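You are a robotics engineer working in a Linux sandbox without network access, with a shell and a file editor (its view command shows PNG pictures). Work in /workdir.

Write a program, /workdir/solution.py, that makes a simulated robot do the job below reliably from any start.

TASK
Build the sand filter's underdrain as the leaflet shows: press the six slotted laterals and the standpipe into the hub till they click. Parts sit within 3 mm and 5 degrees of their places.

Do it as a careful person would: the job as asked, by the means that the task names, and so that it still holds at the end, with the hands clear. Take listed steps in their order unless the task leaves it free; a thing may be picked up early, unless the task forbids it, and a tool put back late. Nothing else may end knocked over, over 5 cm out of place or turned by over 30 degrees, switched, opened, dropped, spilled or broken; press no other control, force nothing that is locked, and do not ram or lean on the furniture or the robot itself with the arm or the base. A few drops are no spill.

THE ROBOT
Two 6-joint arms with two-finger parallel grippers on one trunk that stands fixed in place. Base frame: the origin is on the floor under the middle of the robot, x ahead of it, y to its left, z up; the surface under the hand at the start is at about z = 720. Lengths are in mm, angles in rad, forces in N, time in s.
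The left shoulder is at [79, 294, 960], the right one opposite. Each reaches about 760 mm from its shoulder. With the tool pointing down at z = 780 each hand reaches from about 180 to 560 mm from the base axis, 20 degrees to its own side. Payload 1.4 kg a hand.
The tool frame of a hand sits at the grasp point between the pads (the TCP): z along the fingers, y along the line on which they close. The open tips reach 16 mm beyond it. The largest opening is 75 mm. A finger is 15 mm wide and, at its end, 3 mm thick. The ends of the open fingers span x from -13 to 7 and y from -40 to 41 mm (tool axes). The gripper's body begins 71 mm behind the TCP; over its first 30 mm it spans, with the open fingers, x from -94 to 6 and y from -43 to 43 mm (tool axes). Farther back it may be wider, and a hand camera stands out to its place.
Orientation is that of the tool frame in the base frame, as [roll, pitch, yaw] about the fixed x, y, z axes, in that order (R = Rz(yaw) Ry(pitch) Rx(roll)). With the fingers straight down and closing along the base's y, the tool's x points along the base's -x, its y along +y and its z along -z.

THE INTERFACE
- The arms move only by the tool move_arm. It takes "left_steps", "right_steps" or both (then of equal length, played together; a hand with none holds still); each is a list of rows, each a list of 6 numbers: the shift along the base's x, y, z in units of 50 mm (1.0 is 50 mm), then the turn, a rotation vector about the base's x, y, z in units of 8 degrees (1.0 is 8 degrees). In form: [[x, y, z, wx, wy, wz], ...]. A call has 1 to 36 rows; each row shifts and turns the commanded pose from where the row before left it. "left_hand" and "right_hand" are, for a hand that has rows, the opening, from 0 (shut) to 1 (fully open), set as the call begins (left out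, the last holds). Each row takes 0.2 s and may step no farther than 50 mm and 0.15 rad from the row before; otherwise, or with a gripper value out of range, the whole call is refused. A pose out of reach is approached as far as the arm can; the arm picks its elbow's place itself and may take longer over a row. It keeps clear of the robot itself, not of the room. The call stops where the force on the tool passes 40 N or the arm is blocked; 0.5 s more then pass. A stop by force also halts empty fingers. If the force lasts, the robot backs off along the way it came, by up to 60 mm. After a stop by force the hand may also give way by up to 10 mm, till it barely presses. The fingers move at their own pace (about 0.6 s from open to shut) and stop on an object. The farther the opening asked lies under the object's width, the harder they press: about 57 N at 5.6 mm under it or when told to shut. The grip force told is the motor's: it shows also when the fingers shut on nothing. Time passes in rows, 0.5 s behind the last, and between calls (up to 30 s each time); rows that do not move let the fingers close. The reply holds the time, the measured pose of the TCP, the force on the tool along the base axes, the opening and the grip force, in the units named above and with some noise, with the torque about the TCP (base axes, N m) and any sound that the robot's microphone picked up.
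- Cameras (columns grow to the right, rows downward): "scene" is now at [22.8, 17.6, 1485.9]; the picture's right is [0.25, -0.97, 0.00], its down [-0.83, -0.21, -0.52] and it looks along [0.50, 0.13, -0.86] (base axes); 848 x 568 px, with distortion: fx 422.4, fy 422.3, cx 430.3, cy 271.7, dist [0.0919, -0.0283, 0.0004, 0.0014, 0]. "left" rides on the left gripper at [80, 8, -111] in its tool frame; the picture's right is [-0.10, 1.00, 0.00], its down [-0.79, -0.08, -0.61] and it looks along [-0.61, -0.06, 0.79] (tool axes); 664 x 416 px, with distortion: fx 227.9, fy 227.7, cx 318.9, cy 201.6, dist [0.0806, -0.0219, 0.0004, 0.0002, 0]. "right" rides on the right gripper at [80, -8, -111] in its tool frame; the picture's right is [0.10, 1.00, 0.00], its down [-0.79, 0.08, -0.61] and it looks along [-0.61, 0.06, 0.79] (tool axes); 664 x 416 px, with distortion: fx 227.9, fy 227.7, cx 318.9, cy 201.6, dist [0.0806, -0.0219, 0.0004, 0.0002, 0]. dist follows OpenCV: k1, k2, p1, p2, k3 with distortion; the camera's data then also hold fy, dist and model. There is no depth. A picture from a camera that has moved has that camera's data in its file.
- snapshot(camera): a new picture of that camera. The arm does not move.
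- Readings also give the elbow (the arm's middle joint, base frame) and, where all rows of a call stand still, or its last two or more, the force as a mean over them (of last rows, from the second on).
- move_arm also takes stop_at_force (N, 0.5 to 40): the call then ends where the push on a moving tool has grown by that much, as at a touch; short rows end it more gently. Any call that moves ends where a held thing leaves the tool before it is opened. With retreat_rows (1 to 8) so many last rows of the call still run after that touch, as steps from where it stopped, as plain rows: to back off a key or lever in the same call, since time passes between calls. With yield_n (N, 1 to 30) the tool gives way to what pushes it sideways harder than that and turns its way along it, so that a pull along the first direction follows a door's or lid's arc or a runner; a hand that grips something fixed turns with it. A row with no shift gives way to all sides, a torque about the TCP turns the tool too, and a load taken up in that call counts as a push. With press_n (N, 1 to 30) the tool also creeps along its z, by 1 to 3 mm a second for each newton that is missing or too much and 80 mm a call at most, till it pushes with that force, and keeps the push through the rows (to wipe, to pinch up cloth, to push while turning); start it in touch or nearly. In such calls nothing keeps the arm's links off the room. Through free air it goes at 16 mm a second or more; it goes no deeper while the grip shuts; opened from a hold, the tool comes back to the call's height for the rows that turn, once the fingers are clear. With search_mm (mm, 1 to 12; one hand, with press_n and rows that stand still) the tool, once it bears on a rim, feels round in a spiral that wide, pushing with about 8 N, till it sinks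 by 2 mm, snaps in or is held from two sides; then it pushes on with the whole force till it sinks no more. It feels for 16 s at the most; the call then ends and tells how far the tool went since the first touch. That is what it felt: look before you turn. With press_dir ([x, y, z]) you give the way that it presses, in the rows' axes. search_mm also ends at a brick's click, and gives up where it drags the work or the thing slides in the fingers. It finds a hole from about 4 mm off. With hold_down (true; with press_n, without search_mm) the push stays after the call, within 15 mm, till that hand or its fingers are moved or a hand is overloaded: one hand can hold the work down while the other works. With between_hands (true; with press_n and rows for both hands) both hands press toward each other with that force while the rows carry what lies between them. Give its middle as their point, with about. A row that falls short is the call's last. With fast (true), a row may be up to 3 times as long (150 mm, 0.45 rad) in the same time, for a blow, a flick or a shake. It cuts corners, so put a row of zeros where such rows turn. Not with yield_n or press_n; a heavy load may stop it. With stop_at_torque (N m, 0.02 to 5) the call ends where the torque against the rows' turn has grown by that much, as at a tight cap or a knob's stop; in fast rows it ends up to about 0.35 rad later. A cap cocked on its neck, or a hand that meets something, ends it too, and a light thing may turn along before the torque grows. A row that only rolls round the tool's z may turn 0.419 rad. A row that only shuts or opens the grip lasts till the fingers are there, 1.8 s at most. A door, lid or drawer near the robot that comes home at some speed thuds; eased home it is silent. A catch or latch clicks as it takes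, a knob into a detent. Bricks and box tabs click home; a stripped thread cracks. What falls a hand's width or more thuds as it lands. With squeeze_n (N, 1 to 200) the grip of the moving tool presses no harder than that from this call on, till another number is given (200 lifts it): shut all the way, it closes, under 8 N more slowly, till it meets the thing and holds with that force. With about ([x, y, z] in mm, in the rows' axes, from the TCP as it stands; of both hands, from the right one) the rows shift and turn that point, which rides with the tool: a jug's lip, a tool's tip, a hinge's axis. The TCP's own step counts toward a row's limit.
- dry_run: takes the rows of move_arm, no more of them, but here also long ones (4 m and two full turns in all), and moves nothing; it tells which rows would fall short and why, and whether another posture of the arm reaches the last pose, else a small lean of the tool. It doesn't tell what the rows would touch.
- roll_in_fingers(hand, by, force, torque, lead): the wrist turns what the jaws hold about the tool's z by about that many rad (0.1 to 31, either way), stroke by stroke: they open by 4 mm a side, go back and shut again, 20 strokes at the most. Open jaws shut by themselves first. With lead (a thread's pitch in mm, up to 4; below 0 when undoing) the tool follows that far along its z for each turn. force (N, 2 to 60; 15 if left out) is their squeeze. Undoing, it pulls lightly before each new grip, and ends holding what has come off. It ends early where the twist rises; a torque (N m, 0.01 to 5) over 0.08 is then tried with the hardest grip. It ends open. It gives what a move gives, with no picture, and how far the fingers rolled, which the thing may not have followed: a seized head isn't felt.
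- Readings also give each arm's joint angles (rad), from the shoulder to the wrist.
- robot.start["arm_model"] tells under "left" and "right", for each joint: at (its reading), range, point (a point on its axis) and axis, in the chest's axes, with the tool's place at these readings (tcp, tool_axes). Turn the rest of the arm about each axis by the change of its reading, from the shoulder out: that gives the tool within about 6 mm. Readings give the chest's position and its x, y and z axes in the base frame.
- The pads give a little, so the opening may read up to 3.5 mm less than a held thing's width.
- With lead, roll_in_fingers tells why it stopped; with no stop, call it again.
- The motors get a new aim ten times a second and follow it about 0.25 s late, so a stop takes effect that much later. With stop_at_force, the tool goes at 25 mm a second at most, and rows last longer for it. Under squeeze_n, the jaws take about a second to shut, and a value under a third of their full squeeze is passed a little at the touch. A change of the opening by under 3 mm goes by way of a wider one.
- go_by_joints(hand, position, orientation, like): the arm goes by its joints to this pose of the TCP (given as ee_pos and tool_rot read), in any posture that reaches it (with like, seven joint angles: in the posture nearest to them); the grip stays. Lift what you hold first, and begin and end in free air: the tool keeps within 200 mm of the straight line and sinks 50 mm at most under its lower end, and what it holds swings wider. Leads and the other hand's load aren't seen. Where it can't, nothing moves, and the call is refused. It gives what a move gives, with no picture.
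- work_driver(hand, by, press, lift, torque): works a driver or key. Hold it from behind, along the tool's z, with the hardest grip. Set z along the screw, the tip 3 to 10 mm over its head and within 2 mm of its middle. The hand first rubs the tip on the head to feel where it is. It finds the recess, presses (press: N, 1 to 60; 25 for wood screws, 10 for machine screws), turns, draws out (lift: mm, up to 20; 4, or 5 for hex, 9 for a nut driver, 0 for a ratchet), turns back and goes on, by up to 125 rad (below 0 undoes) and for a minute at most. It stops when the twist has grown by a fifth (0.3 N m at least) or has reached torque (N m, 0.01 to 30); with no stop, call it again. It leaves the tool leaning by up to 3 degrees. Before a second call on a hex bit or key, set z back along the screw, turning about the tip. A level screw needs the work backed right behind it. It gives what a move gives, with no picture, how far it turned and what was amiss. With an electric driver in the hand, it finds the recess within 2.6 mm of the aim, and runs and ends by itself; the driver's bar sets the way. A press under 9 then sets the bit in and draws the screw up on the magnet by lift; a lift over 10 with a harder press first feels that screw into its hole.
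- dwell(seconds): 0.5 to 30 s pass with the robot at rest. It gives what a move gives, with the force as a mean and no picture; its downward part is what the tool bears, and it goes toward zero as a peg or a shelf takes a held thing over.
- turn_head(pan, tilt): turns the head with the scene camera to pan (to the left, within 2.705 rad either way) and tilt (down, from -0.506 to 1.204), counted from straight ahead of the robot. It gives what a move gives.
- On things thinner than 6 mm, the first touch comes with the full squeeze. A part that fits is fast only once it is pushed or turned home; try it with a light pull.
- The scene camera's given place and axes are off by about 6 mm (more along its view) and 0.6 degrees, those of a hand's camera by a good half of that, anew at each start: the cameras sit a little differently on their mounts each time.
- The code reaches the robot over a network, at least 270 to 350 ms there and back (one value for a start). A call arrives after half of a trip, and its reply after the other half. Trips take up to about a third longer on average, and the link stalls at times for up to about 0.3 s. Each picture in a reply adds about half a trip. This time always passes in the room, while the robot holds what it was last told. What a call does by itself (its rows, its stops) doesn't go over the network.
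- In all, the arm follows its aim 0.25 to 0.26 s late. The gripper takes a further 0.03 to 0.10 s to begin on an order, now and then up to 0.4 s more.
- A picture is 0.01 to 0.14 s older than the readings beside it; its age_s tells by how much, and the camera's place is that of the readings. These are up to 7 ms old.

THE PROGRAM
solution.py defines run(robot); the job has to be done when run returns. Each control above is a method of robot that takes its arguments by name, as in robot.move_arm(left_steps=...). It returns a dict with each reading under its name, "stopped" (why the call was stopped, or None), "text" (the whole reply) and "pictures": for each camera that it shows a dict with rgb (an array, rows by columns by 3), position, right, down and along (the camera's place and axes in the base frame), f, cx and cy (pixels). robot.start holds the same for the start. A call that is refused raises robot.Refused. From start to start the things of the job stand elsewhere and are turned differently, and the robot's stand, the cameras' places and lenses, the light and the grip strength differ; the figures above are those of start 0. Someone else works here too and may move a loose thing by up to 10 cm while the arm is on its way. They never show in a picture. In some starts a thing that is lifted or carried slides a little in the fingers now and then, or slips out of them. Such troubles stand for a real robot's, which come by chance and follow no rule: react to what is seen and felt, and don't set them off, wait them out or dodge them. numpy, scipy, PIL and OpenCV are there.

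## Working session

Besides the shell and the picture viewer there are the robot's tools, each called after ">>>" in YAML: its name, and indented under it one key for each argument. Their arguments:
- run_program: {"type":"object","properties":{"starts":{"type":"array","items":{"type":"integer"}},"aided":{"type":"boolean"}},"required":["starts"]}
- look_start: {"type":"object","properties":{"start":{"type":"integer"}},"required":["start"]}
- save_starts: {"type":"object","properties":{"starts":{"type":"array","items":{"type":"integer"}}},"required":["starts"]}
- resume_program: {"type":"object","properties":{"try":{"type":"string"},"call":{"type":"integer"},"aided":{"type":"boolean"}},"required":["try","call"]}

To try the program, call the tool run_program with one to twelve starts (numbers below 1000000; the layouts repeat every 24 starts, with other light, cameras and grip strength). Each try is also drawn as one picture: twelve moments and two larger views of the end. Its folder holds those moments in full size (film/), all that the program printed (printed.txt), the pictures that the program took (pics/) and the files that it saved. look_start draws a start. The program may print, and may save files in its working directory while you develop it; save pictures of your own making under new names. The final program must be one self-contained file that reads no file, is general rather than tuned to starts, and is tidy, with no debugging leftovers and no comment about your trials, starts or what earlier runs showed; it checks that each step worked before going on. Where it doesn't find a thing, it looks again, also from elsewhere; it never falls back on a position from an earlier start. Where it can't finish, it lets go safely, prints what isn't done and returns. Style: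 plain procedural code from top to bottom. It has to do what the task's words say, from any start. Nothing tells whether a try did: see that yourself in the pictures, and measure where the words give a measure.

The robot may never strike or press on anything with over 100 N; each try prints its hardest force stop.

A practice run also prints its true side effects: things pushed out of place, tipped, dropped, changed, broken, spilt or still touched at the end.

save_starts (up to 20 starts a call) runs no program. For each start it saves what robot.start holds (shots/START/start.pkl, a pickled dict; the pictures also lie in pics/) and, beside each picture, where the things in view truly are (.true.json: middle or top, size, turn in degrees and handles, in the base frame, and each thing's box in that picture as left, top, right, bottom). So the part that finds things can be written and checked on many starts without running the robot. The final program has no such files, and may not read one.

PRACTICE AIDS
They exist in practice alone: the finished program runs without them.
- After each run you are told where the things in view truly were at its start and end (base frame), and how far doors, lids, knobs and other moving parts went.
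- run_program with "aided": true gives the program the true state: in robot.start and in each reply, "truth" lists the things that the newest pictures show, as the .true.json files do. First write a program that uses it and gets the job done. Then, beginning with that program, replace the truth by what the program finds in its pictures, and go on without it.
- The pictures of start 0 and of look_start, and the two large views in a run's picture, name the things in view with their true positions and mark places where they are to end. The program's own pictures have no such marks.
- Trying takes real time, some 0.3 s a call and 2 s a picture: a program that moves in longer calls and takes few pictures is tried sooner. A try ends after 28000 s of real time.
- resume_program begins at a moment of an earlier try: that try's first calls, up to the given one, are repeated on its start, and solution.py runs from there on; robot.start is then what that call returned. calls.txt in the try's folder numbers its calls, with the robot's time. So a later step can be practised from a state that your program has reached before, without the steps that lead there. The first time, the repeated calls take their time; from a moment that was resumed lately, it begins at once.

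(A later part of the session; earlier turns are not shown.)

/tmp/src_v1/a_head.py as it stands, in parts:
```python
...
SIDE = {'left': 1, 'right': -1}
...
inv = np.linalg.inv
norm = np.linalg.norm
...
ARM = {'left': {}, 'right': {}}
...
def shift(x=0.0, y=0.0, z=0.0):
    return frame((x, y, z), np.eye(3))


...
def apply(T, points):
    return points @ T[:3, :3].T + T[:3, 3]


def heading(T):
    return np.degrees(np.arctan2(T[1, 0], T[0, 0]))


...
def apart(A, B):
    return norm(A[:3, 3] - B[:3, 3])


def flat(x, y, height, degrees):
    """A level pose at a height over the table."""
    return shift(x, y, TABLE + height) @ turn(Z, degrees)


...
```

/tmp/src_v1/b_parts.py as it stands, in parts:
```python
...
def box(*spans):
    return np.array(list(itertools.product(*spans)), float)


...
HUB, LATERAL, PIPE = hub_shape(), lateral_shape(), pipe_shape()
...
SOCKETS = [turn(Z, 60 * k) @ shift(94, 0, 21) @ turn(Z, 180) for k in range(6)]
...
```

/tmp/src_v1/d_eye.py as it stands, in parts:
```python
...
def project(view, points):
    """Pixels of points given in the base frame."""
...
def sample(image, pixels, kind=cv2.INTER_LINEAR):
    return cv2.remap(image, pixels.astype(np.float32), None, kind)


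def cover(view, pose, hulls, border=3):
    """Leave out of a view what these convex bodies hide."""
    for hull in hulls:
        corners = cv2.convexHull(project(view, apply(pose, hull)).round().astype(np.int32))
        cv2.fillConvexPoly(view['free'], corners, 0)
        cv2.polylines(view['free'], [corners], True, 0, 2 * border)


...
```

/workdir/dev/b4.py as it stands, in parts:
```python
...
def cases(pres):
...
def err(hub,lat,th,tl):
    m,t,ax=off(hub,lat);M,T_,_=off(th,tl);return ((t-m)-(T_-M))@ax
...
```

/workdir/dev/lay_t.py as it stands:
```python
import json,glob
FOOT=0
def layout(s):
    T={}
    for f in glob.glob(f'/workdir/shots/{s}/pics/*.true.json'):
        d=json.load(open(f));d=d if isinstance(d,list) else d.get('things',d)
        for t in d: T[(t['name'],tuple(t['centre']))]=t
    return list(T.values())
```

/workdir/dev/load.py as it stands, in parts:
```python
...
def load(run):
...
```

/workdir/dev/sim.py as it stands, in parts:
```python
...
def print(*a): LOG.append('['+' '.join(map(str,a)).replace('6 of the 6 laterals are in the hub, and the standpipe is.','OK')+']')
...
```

View /tmp/a.png

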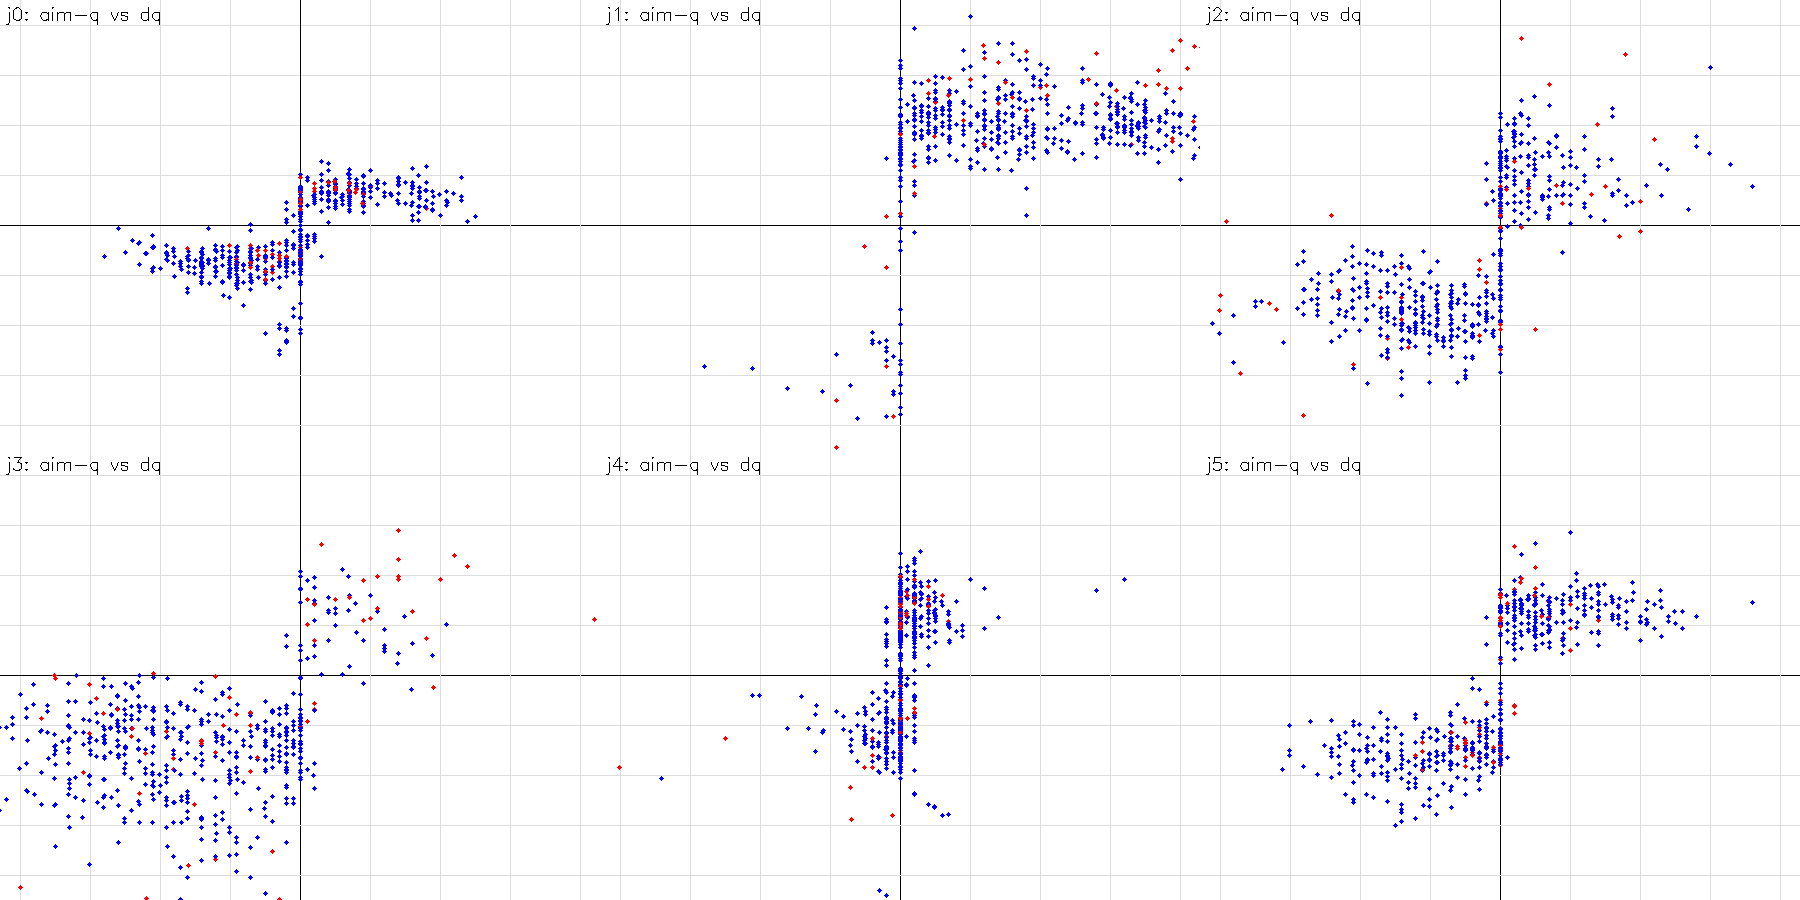

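```bash
cd /workdir/dev && cat > b8.py <<'EOF'
exec(open('lib.py').read())
import re
def ma(r,h):
    j,s=r[h+'_joint angles'],-SIDE[h]; return np.array([s*j[0],j[1],j[3],j[4],s*(j[5]-np.pi/2),s*j[6]])
rows=[]
for run in [r for p in sys.argv[1:] for r in sorted(glob.glob(f'../runs/{p}*'))]:
  L=pickle.load(open(run+'/log.pkl','rb'));last={}
  P=open(run+'/printed.txt').read();bad=set()
  for m in re.finditer(r'\[\s*(\d+)\s+\d+\] press ',P): bad|=set(range(int(m[1])+2,int(m[1])+16))
  for n,(name,kw,r,arm) in enumerate(L['calls'],1):
    if 'left_ee_pos' not in r: continue
    for h in ARM:
        if h+'_steps' not in kw: continue
        q=ma(r,h);aim=arm[h]['aim'];dq=q-last[h][0] if h in last else 0*q
        if h in last and len(kw[h+'_steps'])==3 and n not in bad and q[2]>.8 and r[h+'_wrist_force'][2]<7: rows.append((dq,aim-q,last[h][1]-last[h][0],last[h][2],aim-last[h][0],np.full(6,last[h][3]==3)/1e3))
        last[h]=q,aim,dq,len(kw[h+'_steps'])
R=np.array(rows)*1e3
for j in range(6):
  for w in (1,-1):
    dq,ld,pl,pdq,cmd,pn=(R[:,i,j]*w for i in range(6));pn=abs(pn)
    for nm,m in (('moved before',(dq>2.5)&(pdq>2.5)&(pl>0)),('stuck before',(dq>2.5)&(abs(pdq)<=2.5)&(pl>3)&(pn>0)),('after look',(dq>2.5)&(abs(pdq)<=2.5)&(pl>3)&(pn==0)),('reversal',(dq>2.5)&(pl<0))):
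        if m.sum()<8: continue
        A=np.c_[np.ones(m.sum()),pl[m]];c=np.linalg.lstsq(A,ld[m],rcond=None)[0]
        print(f"j{j} {w:2d} {nm:13s} n{m.sum():3d} lead {ld[m].mean():5.1f}±{ld[m].std():.1f}  prev {pl[m].mean():5.1f} diff sd {(ld-pl)[m].std():.1f}  coef {c[1]:.2f} res {(ld[m]-A@c).std():.1f}")
EOF
python b8.py 014 015 016
```

```text
j0  1 moved before  n122 lead   6.6±2.3  prev   7.0 diff sd 2.9  coef 0.32 res 2.1
j0  1 stuck before  n 12 lead   6.1±2.1  prev   7.5 diff sd 1.6  coef 0.88 res 1.6
j0  1 after look    n 27 lead   6.9±2.3  prev   6.6 diff sd 1.7  coef 0.77 res 1.6
j0  1 reversal      n 15 lead   4.3±3.4  prev  -7.0 diff sd 4.4  coef 0.07 res 3.4
j0 -1 moved before  n152 lead   7.9±2.5  prev   8.8 diff sd 6.5  coef 0.03 res 2.5
j0 -1 stuck before  n 27 lead   9.0±6.9  prev  10.1 diff sd 2.3  coef 1.22 res 2.0
j0 -1 after look    n 26 lead   8.6±2.5  prev   8.3 diff sd 2.0  coef 0.66 res 1.8
j0 -1 reversal      n 18 lead   6.8±2.9  prev  -5.6 diff sd 2.6  coef 0.71 res 2.5
j1  1 moved before  n316 lead  21.4±5.2  prev  21.5 diff sd 3.5  coef 0.76 res 3.3
j1  1 stuck before  n 21 lead  21.6±4.2  prev  20.3 diff sd 3.1  coef 0.63 res 2.4
j1  1 after look    n 90 lead  21.3±5.4  prev  20.9 diff sd 3.0  coef 0.85 res 2.8
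j1  1 reversal      n 30 lead  19.7±3.9  prev -42.9 diff sd 8.6  coef -0.08 res 3.9
j2  1 moved before  n 60 lead  10.9±8.6  prev  13.5 diff sd 6.2  coef 0.71 res 5.6
j2  1 stuck before  n 26 lead  10.2±6.1  prev  11.1 diff sd 6.0  coef 0.53 res 5.6
j2  1 after look    n 26 lead  10.5±5.5  prev  11.8 diff sd 5.1  coef 0.54 res 4.0
j2 -1 moved before  n206 lead  17.4±7.3  prev  18.4 diff sd 6.3  coef 0.69 res 6.0
j2 -1 stuck before  n 30 lead  16.3±4.6  prev  17.7 diff sd 5.7  coef 0.29 res 4.3
j2 -1 after look    n 36 lead  20.2±7.2  prev  19.5 diff sd 4.3  coef 1.25 res 4.1
j2 -1 reversal      n 31 lead  13.2±5.1  prev -10.8 diff sd 6.9  coef 0.04 res 5.1
j3  1 moved before  n 21 lead  12.0±8.8  prev  14.6 diff sd 5.7  coef 1.23 res 5.6
j3  1 reversal      n 20 lead   7.1±10.1  prev -14.3 diff sd 9.9  coef 0.52 res 8.6
j3 -1 moved before  n309 lead  16.3±9.9  prev  16.5 diff sd 5.5  coef 0.90 res 5.4
j3 -1 stuck before  n 23 lead  16.6±6.8  prev  15.5 diff sd 5.6  coef 0.65 res 5.0
j3 -1 after look    n 69 lead  14.2±6.6  prev  14.0 diff sd 4.7  coef 0.76 res 4.4
j3 -1 reversal      n 19 lead  29.6±6.6  prev -15.1 diff sd 8.9  coef 0.03 res 6.6
j4  1 moved before  n 20 lead  11.3±4.5  prev  17.7 diff sd 8.4  coef 0.30 res 3.1
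j4  1 stuck before  n 27 lead  13.1±4.6  prev  14.5 diff sd 2.3  coef 1.00 res 2.3
j4  1 after look    n  8 lead  13.2±3.8  prev  15.3 diff sd 2.3  coef 0.87 res 2.2
j4  1 reversal      n 25 lead   2.7±16.9  prev -13.5 diff sd 12.5  coef 2.05 res 10.5
j4 -1 moved before  n 17 lead  14.8±15.5  prev  22.2 diff sd 15.2  coef 0.52 res 13.1
j4 -1 stuck before  n 24 lead  14.2±7.9  prev  15.1 diff sd 4.8  coef 1.36 res 4.5
j4 -1 after look    n  8 lead  10.3±3.9  prev  14.2 diff sd 1.6  coef 0.74 res 0.9
j4 -1 reversal      n 16 lead  11.5±3.2  prev -12.0 diff sd 5.0  coef 0.35 res 2.1
j5  1 moved before  n125 lead  12.8±4.0  prev  14.8 diff sd 9.8  coef 0.11 res 3.8
j5  1 stuck before  n 22 lead  14.0±4.4  prev  13.8 diff sd 3.5  coef 0.90 res 3.4
j5  1 after look    n 25 lead  11.2±3.3  prev  11.5 diff sd 1.7  coef 0.86 res 1.7
j5  1 reversal      n 18 lead  12.0±3.2  prev -13.4 diff sd 4.7  coef 0.16 res 3.1
j5 -1 moved before  n160 lead  16.2±4.8  prev  17.8 diff sd 9.3  coef 0.13 res 4.6
j5 -1 stuck before  n 17 lead  14.4±3.1  prev  15.3 diff sd 2.2  coef 0.88 res 2.1
j5 -1 after look    n 32 lead  16.1±6.5  prev  15.8 diff sd 3.0  coef 0.97 res 3.0
j5 -1 reversal      n 16 lead  15.8±2.3  prev -11.4 diff sd 4.1  coef -0.01 res 2.3
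```

```bash
cd /workdir/dev && cat > b9.py <<'EOF'
__name__='x';exec(open('b4.py').read())
def bore(view, seat, lat, R=9.5):
    mouth=seat@shift(44)
    eye = apply(inv(mouth), view['pose'][:3, 3])
    face = box([0], *[np.arange(-13, 13.1)] * 2)
    face = face[norm(face, axis=1) < 13]
    deep = face + (face - eye) * 16 / -eye[0]
    dark = (norm(face, axis=1) < 11) & (norm(deep[:, 1:], axis=1) < R)
    shifts = box([0], np.arange(-10, 10.1, 0.25), np.arange(-6, 6.1, 0.5))
    pixels = project(view, apply(mouth, shifts[:, None] + face))
    view=dict(view,free=np.ones_like(view['free']));cover(view,lat,LATERAL['hulls'],2)
    light, free = np.log(sample(view['light'], pixels) + 10), sample(view['free'], pixels)
    mean=lambda w:(light*w).sum(1)/(w.sum(1)+1e-6)
    contrast=mean(free*~dark)-mean(free*dark)
    contrast[(free*dark).sum(1)<25]=0
    i=contrast.argmax()
    return shifts[i],contrast[i],(free[i]*dark).sum()/dark.sum()
R=[]
for run,n,h,v1,v2,hub,qh,scene,part,lat,th,tl in cases(sys.argv[1:]):
    sc=flat(*scene[:2,3],0,heading(scene));S=min((sc@s for s in SOCKETS),key=lambda S:apart(S,lat))
    out=[];e0=err(sc,lat,th,tl)
    for Rr in (8.5,9.5,10.5):
        s,c,vis=bore(v2,S,lat,Rr);out.append(e0[1:]-s[1:])
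    print(run,n,h[0],e0,*out,f'c {c:.2f} vis {vis:.2f}');R.append([e0[1:],*out,[vis,c]])
R=np.array(R);m=R[:,-1,0]>.3;print(m.sum(),'mean',*R[m].mean(0),'\nsd',*R[m].std(0));print('half',(R[m,0,1]+R[m,2,1]).std()/2)
EOF
python b9.py 015 016
```

```text
015_start0 98 l [-3.6  0.4  0.5] [0.9 2. ] [0.7 1.5] [0.9 1. ] c 1.07 vis 0.63
015_start0 106 r [-1.2  2.6 -0.5] [1.3 0.5] [ 1.3 -0. ] [ 1.1 -0.5] c 0.93 vis 0.96
015_start0 160 l [-0.8  0.6 -0.3] [0.3 0.2] [0.3 0.2] [ 0.6 -0.3] c 0.89 vis 1.00
015_start0 168 r [-2.2  1.  -0.5] [-1.5  1.5] [-1.5  1.5] [-1.5  1. ] c 0.84 vis 0.99
015_start0 242 l [-2.4  4.8  0.3] [1.5 1.3] [1.5 1.3] [1.5 1.3] c 0.97 vis 1.00
015_start0 250 r [-2.8 -2.9  0.1] [-1.4  0.6] [-1.4  0.6] [-1.4  0.6] c 0.95 vis 0.52
016_start1 78 l [-2.5 -2.2 -1.4] [1.8 0.1] [1.6 0.1] [ 1.6 -0.4] c 1.04 vis 0.77
016_start1 86 r [-2.5  1.6 -0.4] [-0.4  1.6] [-0.7  1.1] [-0.7  1.1] c 0.93 vis 0.63
016_start1 110 r [-26.7  -2.6  -1. ] [-3.3  5. ] [-3.3  5. ] [-3.1  5. ] c 0.71 vis 0.85
016_start2 138 l [-3.3 -2.3 -0.1] [-0.5  1.9] [-0.3  1.9] [-0.3  1.4] c 1.07 vis 0.64
016_start2 146 r [-2.7 -0.2 -0.6] [-1.4  0.4] [-1.7  0.4] [-1.7 -0.6] c 1.01 vis 0.67
016_start2 220 l [-2.1  0.2 -0.9] [0.4 1.1] [0.7 1.1] [0.4 0.6] c 1.02 vis 0.62
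016_start2 227 r [-2.6  1.  -1.2] [-0.5 -0.7] [-0.7  0.3] [-1.2  0.3] c 0.78 vis 0.09
016_start2 299 l [-3.   2.5 -0.1] [0.3 2.4] [0.5 1.9] [0.5 1.4] c 1.11 vis 0.69
016_start2 307 r [-2.2 -2.1 -0.8] [-0.6  0.7] [-0.6  0.7] [-0.6 -0.3] c 0.91 vis 0.89
016_start5 100 l [-2.1 -2.4 -0. ] [0.6 1.5] [0.6 1.5] [0.6 1. ] c 0.93 vis 0.84
016_start5 109 r [-3.3  1.5 -0.6] [-0.3  0.4] [-0.3 -0.1] [-0.3 -0.1] c 0.91 vis 0.64
016_start6 98 l [-2.  -1.7  0.1] [0.8 0.6] [0.6 0.6] [0.6 0.1] c 1.18 vis 0.59
016_start6 107 r [-2.6  3.4 -1.2] [0.6 0.8] [0.9 0.3] [ 0.9 -0.2] c 0.94 vis 0.49
016_start6 132 l [-1.7 -2.1  0.6] [0.4 2.1] [0.7 2.1] [0.7 1.6] c 0.93 vis 1.00
016_start6 140 r [-2.3  3.4  0.1] [0.9 1.1] [0.6 0.6] [0.6 0.6] c 0.92 vis 0.88
016_start6 163 r [-29.   -2.1  -0.2] [-0.6  5.8] [-0.4  5.8] [-0.4  5.8] c 0.64 vis 0.95
016_start6 235 l [-1.3 -0.5  0.5] [-0.5  0.5] [-0.5  0.5] [-0.5  0. ] c 1.03 vis 0.84
016_start6 245 r [-3.9  2.1 -0.1] [0.8 1.4] [0.8 0.9] [1.1 0.9] c 0.97 vis 0.88
016_start6 319 l [-1.  -0.1  0.2] [-0.6  0.7] [-0.6  0.7] [-0.6 -0.3] c 1.03 vis 0.33
016_start6 326 r [-3.8  2.5 -1.2] [0.8 1.3] [1.  0.8] [1.  0.8] c 0.97 vis 0.51
016_start7 77 l [-2.8 -1.2  0.7] [0.6 2.2] [0.6 2.2] [0.6 1.7] c 0.98 vis 0.69
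016_start7 85 r [-1.8  3.2 -0.6] [ 0.4 -0.1] [ 0.4 -0.1] [ 0.4 -0.6] c 0.89 vis 0.84
016_start7 136 l [-3.4 -1.5  2.3] [0.2 2.3] [0.2 2.3] [0.2 2.3] c 0.98 vis 0.91
016_start7 144 r [-2.4  2.8 -0.5] [0.1 1. ] [0.1 0.5] [0.1 0.5] c 0.79 vis 0.89
016_start7 198 l [-3.3 -1.9  1.4] [-0.1  1.9] [-0.1  1.4] [-0.4  1.4] c 0.87 vis 1.00
016_start7 206 r [-2.3  2.9 -1.1] [ 0.6 -0.1] [ 0.4 -0.1] [ 0.4 -0.6] c 0.90 vis 0.54
016_start7 279 l [-2.9  1.8  1.5] [0.8 1.5] [0.8 1.5] [0.6 1. ] c 0.98 vis 0.77
016_start7 287 r [-1.8  0.7 -0.5] [ 1.5 -0. ] [ 1.5 -0. ] [ 1.5 -0.5] c 0.90 vis 0.72
016_start7 309 l [-23.8   3.1   2. ] [2.1 8. ] [1.6 8. ] [1.4 8. ] c 0.92 vis 0.89
34 mean [ 0.4 -0.1] [0.2 1.5] [0.2 1.4] [0.2 1. ] [0.8 0.9] 
sd [2.2 0.9] [1.1 1.7] [1.  1.7] [1.  1.8] [0.2 0.1]
half 1.1203916532911904
```

```bash
cd /workdir/dev && cat sim.py simall.sh; grep -n "fit_pipe" -A8 ../runs/016_start6/printed.txt | cut -c1-170 | head -32; sed -n '/^\[13[0-9]/,/^\[14[6-9]/p' ../runs/016_start5/printed.txt | cut -c1-150 | head -14
```

```text
# kinematic dry run of the planner with true poses
exec(open('lib.py').read())
import lay_t
class R:
    class Refused(Exception): pass
    def __init__(s): s.start={}
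Q={};LOG=[];W={}
def motor_angles(h): return Q[h].copy()
def angles(h): return Q[h].copy()
OPEN={h:75 for h in ARM}
def opening(h): return OPEN[h]
def aims_along(h,path): return list(path)
def lean(h,f): return np.zeros(6)
def send(aims,grips=None):
    for h in aims:
        for q in aims[h]:
            if (q<LOW-.06).any() or (q>HIGH+.06).any(): LOG.append('LIMIT')
        Q[h]=aims[h][-1];ARM[h]['aim']=Q[h];W['rows']=W.get('rows',0)+len(aims[h])
    for h,w in (grips or {}).items(): OPEN[h]=w if w else W.get('width',0)
def settle(h,goal,*a):
    if apart(where(h),goal)>5: raise Trouble('settle')
def look(c): return dict(angles=Q[c].copy(),pose=camera_pose(c,Q[c]),tool=where(c))
def cover(*a): pass
def sight(v,t,*a): W['width']=t['part']['width'];return t['pose']
def sight_grip(h): pass
def calibrate(h):
    poses=viewpoints(h,STATE['hub']['pose'][:3,3]+30*Z,[(25,y,105) for y in (-35,0,35)],(0,20,40),(-20,0,20),ground(30));LOG.append(f'cal{h[0]}{len(poses)}')
    if not poses: raise Trouble('cal')
    tried=[]
    for i in range(6):
        p=unlike(h,poses,tried) if tried else poses[0];tried.append(angles_for(h,p));travel(h,p,75)
    ARM[h]['calibrated']=True
def seek(v,p,g,*a): return g,1
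def polish(v,p,g,*a): return g,1
def press(seats,f):
    slide({h:seats[h]@ARM[h]['grip'] for h in seats});STATE['clicks']=2;hub=STATE['hub'];f=set(hub['part']['filled']);top=False
    for h in seats:
        t=ARM[h]['held'];W['things']=[x for x in W['things'] if x is not t]
        if t['part'] is PIPE: top=True
        else: f.add(min(range(6),key=lambda k:apart(hub['pose']@SOCKETS[k],seats[h])))
    W['new']=hub_shape(tuple(sorted(f)),top);LOG.append('PIPE' if top else 'pair')
def draw_back(s,w): return 0
_carry=carry
def carry(t,goals):
    cal=sum(ARM[h]["calibrated"] for h in ARM);r=_carry(t,goals)
    if r and cal==sum(ARM[h]["calibrated"] for h in ARM): LOG.append(f"{t['part']['name'][:3]}>{t['pose'][0,3]:.0f},{t['pose'][1,3]:.0f}")
    return r
def survey():
    if 'new' in W: W['things'][0]['part']=W.pop('new')
    for t in W['things']: t['pose']=flat(*t['pose'][:2,3],t['part']['height'] if t['part'] is not PIPE else max(20,t['pose'][2,3]-720),heading(t['pose']))
    STATE['things']=list(W['things']);STATE['hub']=W['things'][0];STATE['clutter']=W['clutter']
    if 'table' not in STATE:
        STATE['table']=np.zeros(SIZE,np.uint8);paint(STATE['table'],np.vstack([apply(t['pose'],t['part']['skin']) for t in W['things']]),1);STATE['table']=cv2.erode(STATE['table'],disc(20))
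        STATE['rests']=[dict(part=PIPE_REST,pose=shift(z=-PIPE['height'])@t['pose']) for t in W['things'] if t['part'] is PIPE]
    if W.get('disturb'): W.pop('disturb')()
_print=print
_fp=fit_pipe
def fit_pipe(t,h,sp,g,sw): LOG.append(f"{h[0]},{sp},g{[x is g for x in PIPE_GRIPS].index(True)},{sw}");_fp(t,h,sp,g,sw)
_ns=next_step
def next_step():
    if sum("Trouble" in x for x in LOG)>1: raise SystemError
    _ns()
def print(*a): LOG.append('['+' '.join(map(str,a)).replace('6 of the 6 laterals are in the hub, and the standpipe is.','OK')+']')
def one(s,seed=None):
    T=lay_t.layout(s);W.clear();LOG.clear();rng=np.random.default_rng(seed or 0)
    things=[dict(part=NAMES[t['name']],pose=flat(*t['centre'][:2],NAMES[t['name']]['height'],heading(tpose(t)))) for t in T if t['name'] in NAMES];things.sort(key=lambda t:t['part'] is not HUB)
    W['things']=things;W['clutter']=np.zeros(SIZE,np.float32)
    P=np.vstack([apply(t['pose'],t['part']['skin']) for t in things]);pp=[t for t in things if t['part'] is PIPE][0]['pose'];yc=pp[1,3]+140
    xf=P[abs(P[:,1]-yc)<210,0].max()+40;paint(W['clutter'],box((xf,990),(yc-190,yc+190),(0,)),280)
    if seed:
        def disturb():
            for _ in range(200):
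                t=things[rng.integers(len(things))];a=rng.uniform(0,6.28);r=rng.uniform(40,100)
                p=shift(r*np.cos(a),r*np.sin(a))@t['pose']@turn(Z,rng.uniform(-180,180) if seed%2 else rng.uniform(-20,20))
                if headroom(ground(8,[t]),t['part']['skin'],p)>-2 and on_table(p[:3,3]): t['pose']=p;LOG.append(f"(moved {t['part']['name'][:3]} {p[0,3]:.0f},{p[1,3]:.0f},{heading(p):.0f})");return
        W['disturb']=disturb
    for h in ARM: Q[h]=backward(h,PARK[h]);OPEN[h]=75
    t0=time.time()
    try: run(R())
    except SystemError: pass
    _print(s,seed or '',round(time.time()-t0),W['rows'],' '.join(LOG),flush=True)
if __name__=='__main__':
    for s in eval(sys.argv[1]): one(*s) if isinstance(s,tuple) else one(s)
export OMP_NUM_THREADS=1 OPENBLAS_NUM_THREADS=1
(timeout 550 python sim.py "($1)[0::2]" > /tmp/s0.txt 2>&1 &  timeout 550 python sim.py "($1)[1::2]" > /tmp/s1.txt 2>&1; wait); cat /tmp/s0.txt /tmp/s1.txt | cut -c1-300
160:[345   730] fit_pipe right -45 140
161-[345   730] pick right standpipe [ 770.1 -240.8  748. ] h80 p0.0 spin -45 grip [-88.1  -0.    7.7]
162-[348   743]   sight standpipe q0.95 moved [-4.4 -6.4 -0.2] err [-0.3 -8.2 -0.2] yaw 0.1 ttilt 90
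163-[351   746]   sight standpipe q0.95 moved [ 0.5  0.1 -0.6] err [ 0.2 -8.1 -0.8] yaw 0.2 ttilt 90
164-[355   753]   creep right [-1.   1.6 -0.2]
165-[356   755]   opening 38.9
166-Trouble: the right hand has no clear way
167-[356   755] put_down right [ 744.3 -332.6  753.3] h90 p10.1
168-[360   761]   creep right [1.5 2.  1.7]
--
170:[365   774] fit_pipe right -40 140
171-[365   774] pick right standpipe [ 767.9 -238.2  748. ] h80 p0.0 spin -40 grip [-88.1  -0.    7.7]
172-[369   788]   sight standpipe q0.95 moved [-3.2 -6.5 -0.5] err [ 0.7 -8.8 -0.5] yaw -0.2 ttilt 90
173-[372   791]   sight standpipe q0.94 moved [ 0.1 -0.  -0. ] err [ 0.8 -8.8 -0.5] yaw -0.3 ttilt 90
174-[377   799]   creep right [ 0.3 -2.5  0.1]
175-[378   801]   opening 39.2
176-Trouble: the right hand has no clear way
177-[378   801] put_down right [ 742.7 -330.2  753.9] h89 p11.1
178-[381   806]   creep right [1.5 1.7 4. ]
--
180:[386   819] fit_pipe right -35 140
181-[386   819] pick right standpipe [ 766.9 -233.9  748. ] h79 p0.0 spin -35 grip [-86.  -0.   8.]
182-[389   832]   sight standpipe q0.94 moved [-2.4 -7.3 -0.3] err [ 1.5 -9.2 -0.3] yaw -0.1 ttilt 90
183-[392   836]   sight standpipe q0.93 moved [ 0.2 -0.6  0. ] err [ 1.7 -9.8 -0.3] yaw -0.2 ttilt 90
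184-[396   842]   creep right [ 0.6 -0.2  0.1]
185-[397   844]   opening 38.2
186-[405   871]   sight hub q0.67 moved [4.9 1.4 0.7] err [ 4.7 -1.7  0.7] yaw 0.7 ttilt 0
187-[405   871]   sight_pipe hub err [ 3.9 -3.6  0.3] yaw 0.6 ttilt 0 pipe err [ 4.1 -2.   0.7] yaw -107.2 ttilt 3 rel [ 2.8 -5.7 77.6] axis [  2.7  -2.5 -57.2] q [np.flo
188-[408   879]   creep right [1.2 0.5 4.5]
[132   329]   sight hub q0.67 moved [-0.5 -1.6  0.9] err [ 1.8 -0.2  0.9] yaw -0.2 ttilt 0
[135   333]   sight hub q0.63 moved [-0.5  0.3 -0.4] err [1.2 0.1 0.5] yaw -0.2 ttilt 0
[139   340]   creep left [-0.9 -0.7 -0.4]
[140   342]   opening 46.4
[140   342] put_down left [400.  40. 776.] h150 p-15.0
Trouble: the left hand does not get to its place
[145   352] put_down left [396.7  98.4 776.5] h-150 p-15.3
Trouble: the left hand does not get to its place
[149   362] put_down left [396.7  98.4 776.5] h-150 p-15.3
```

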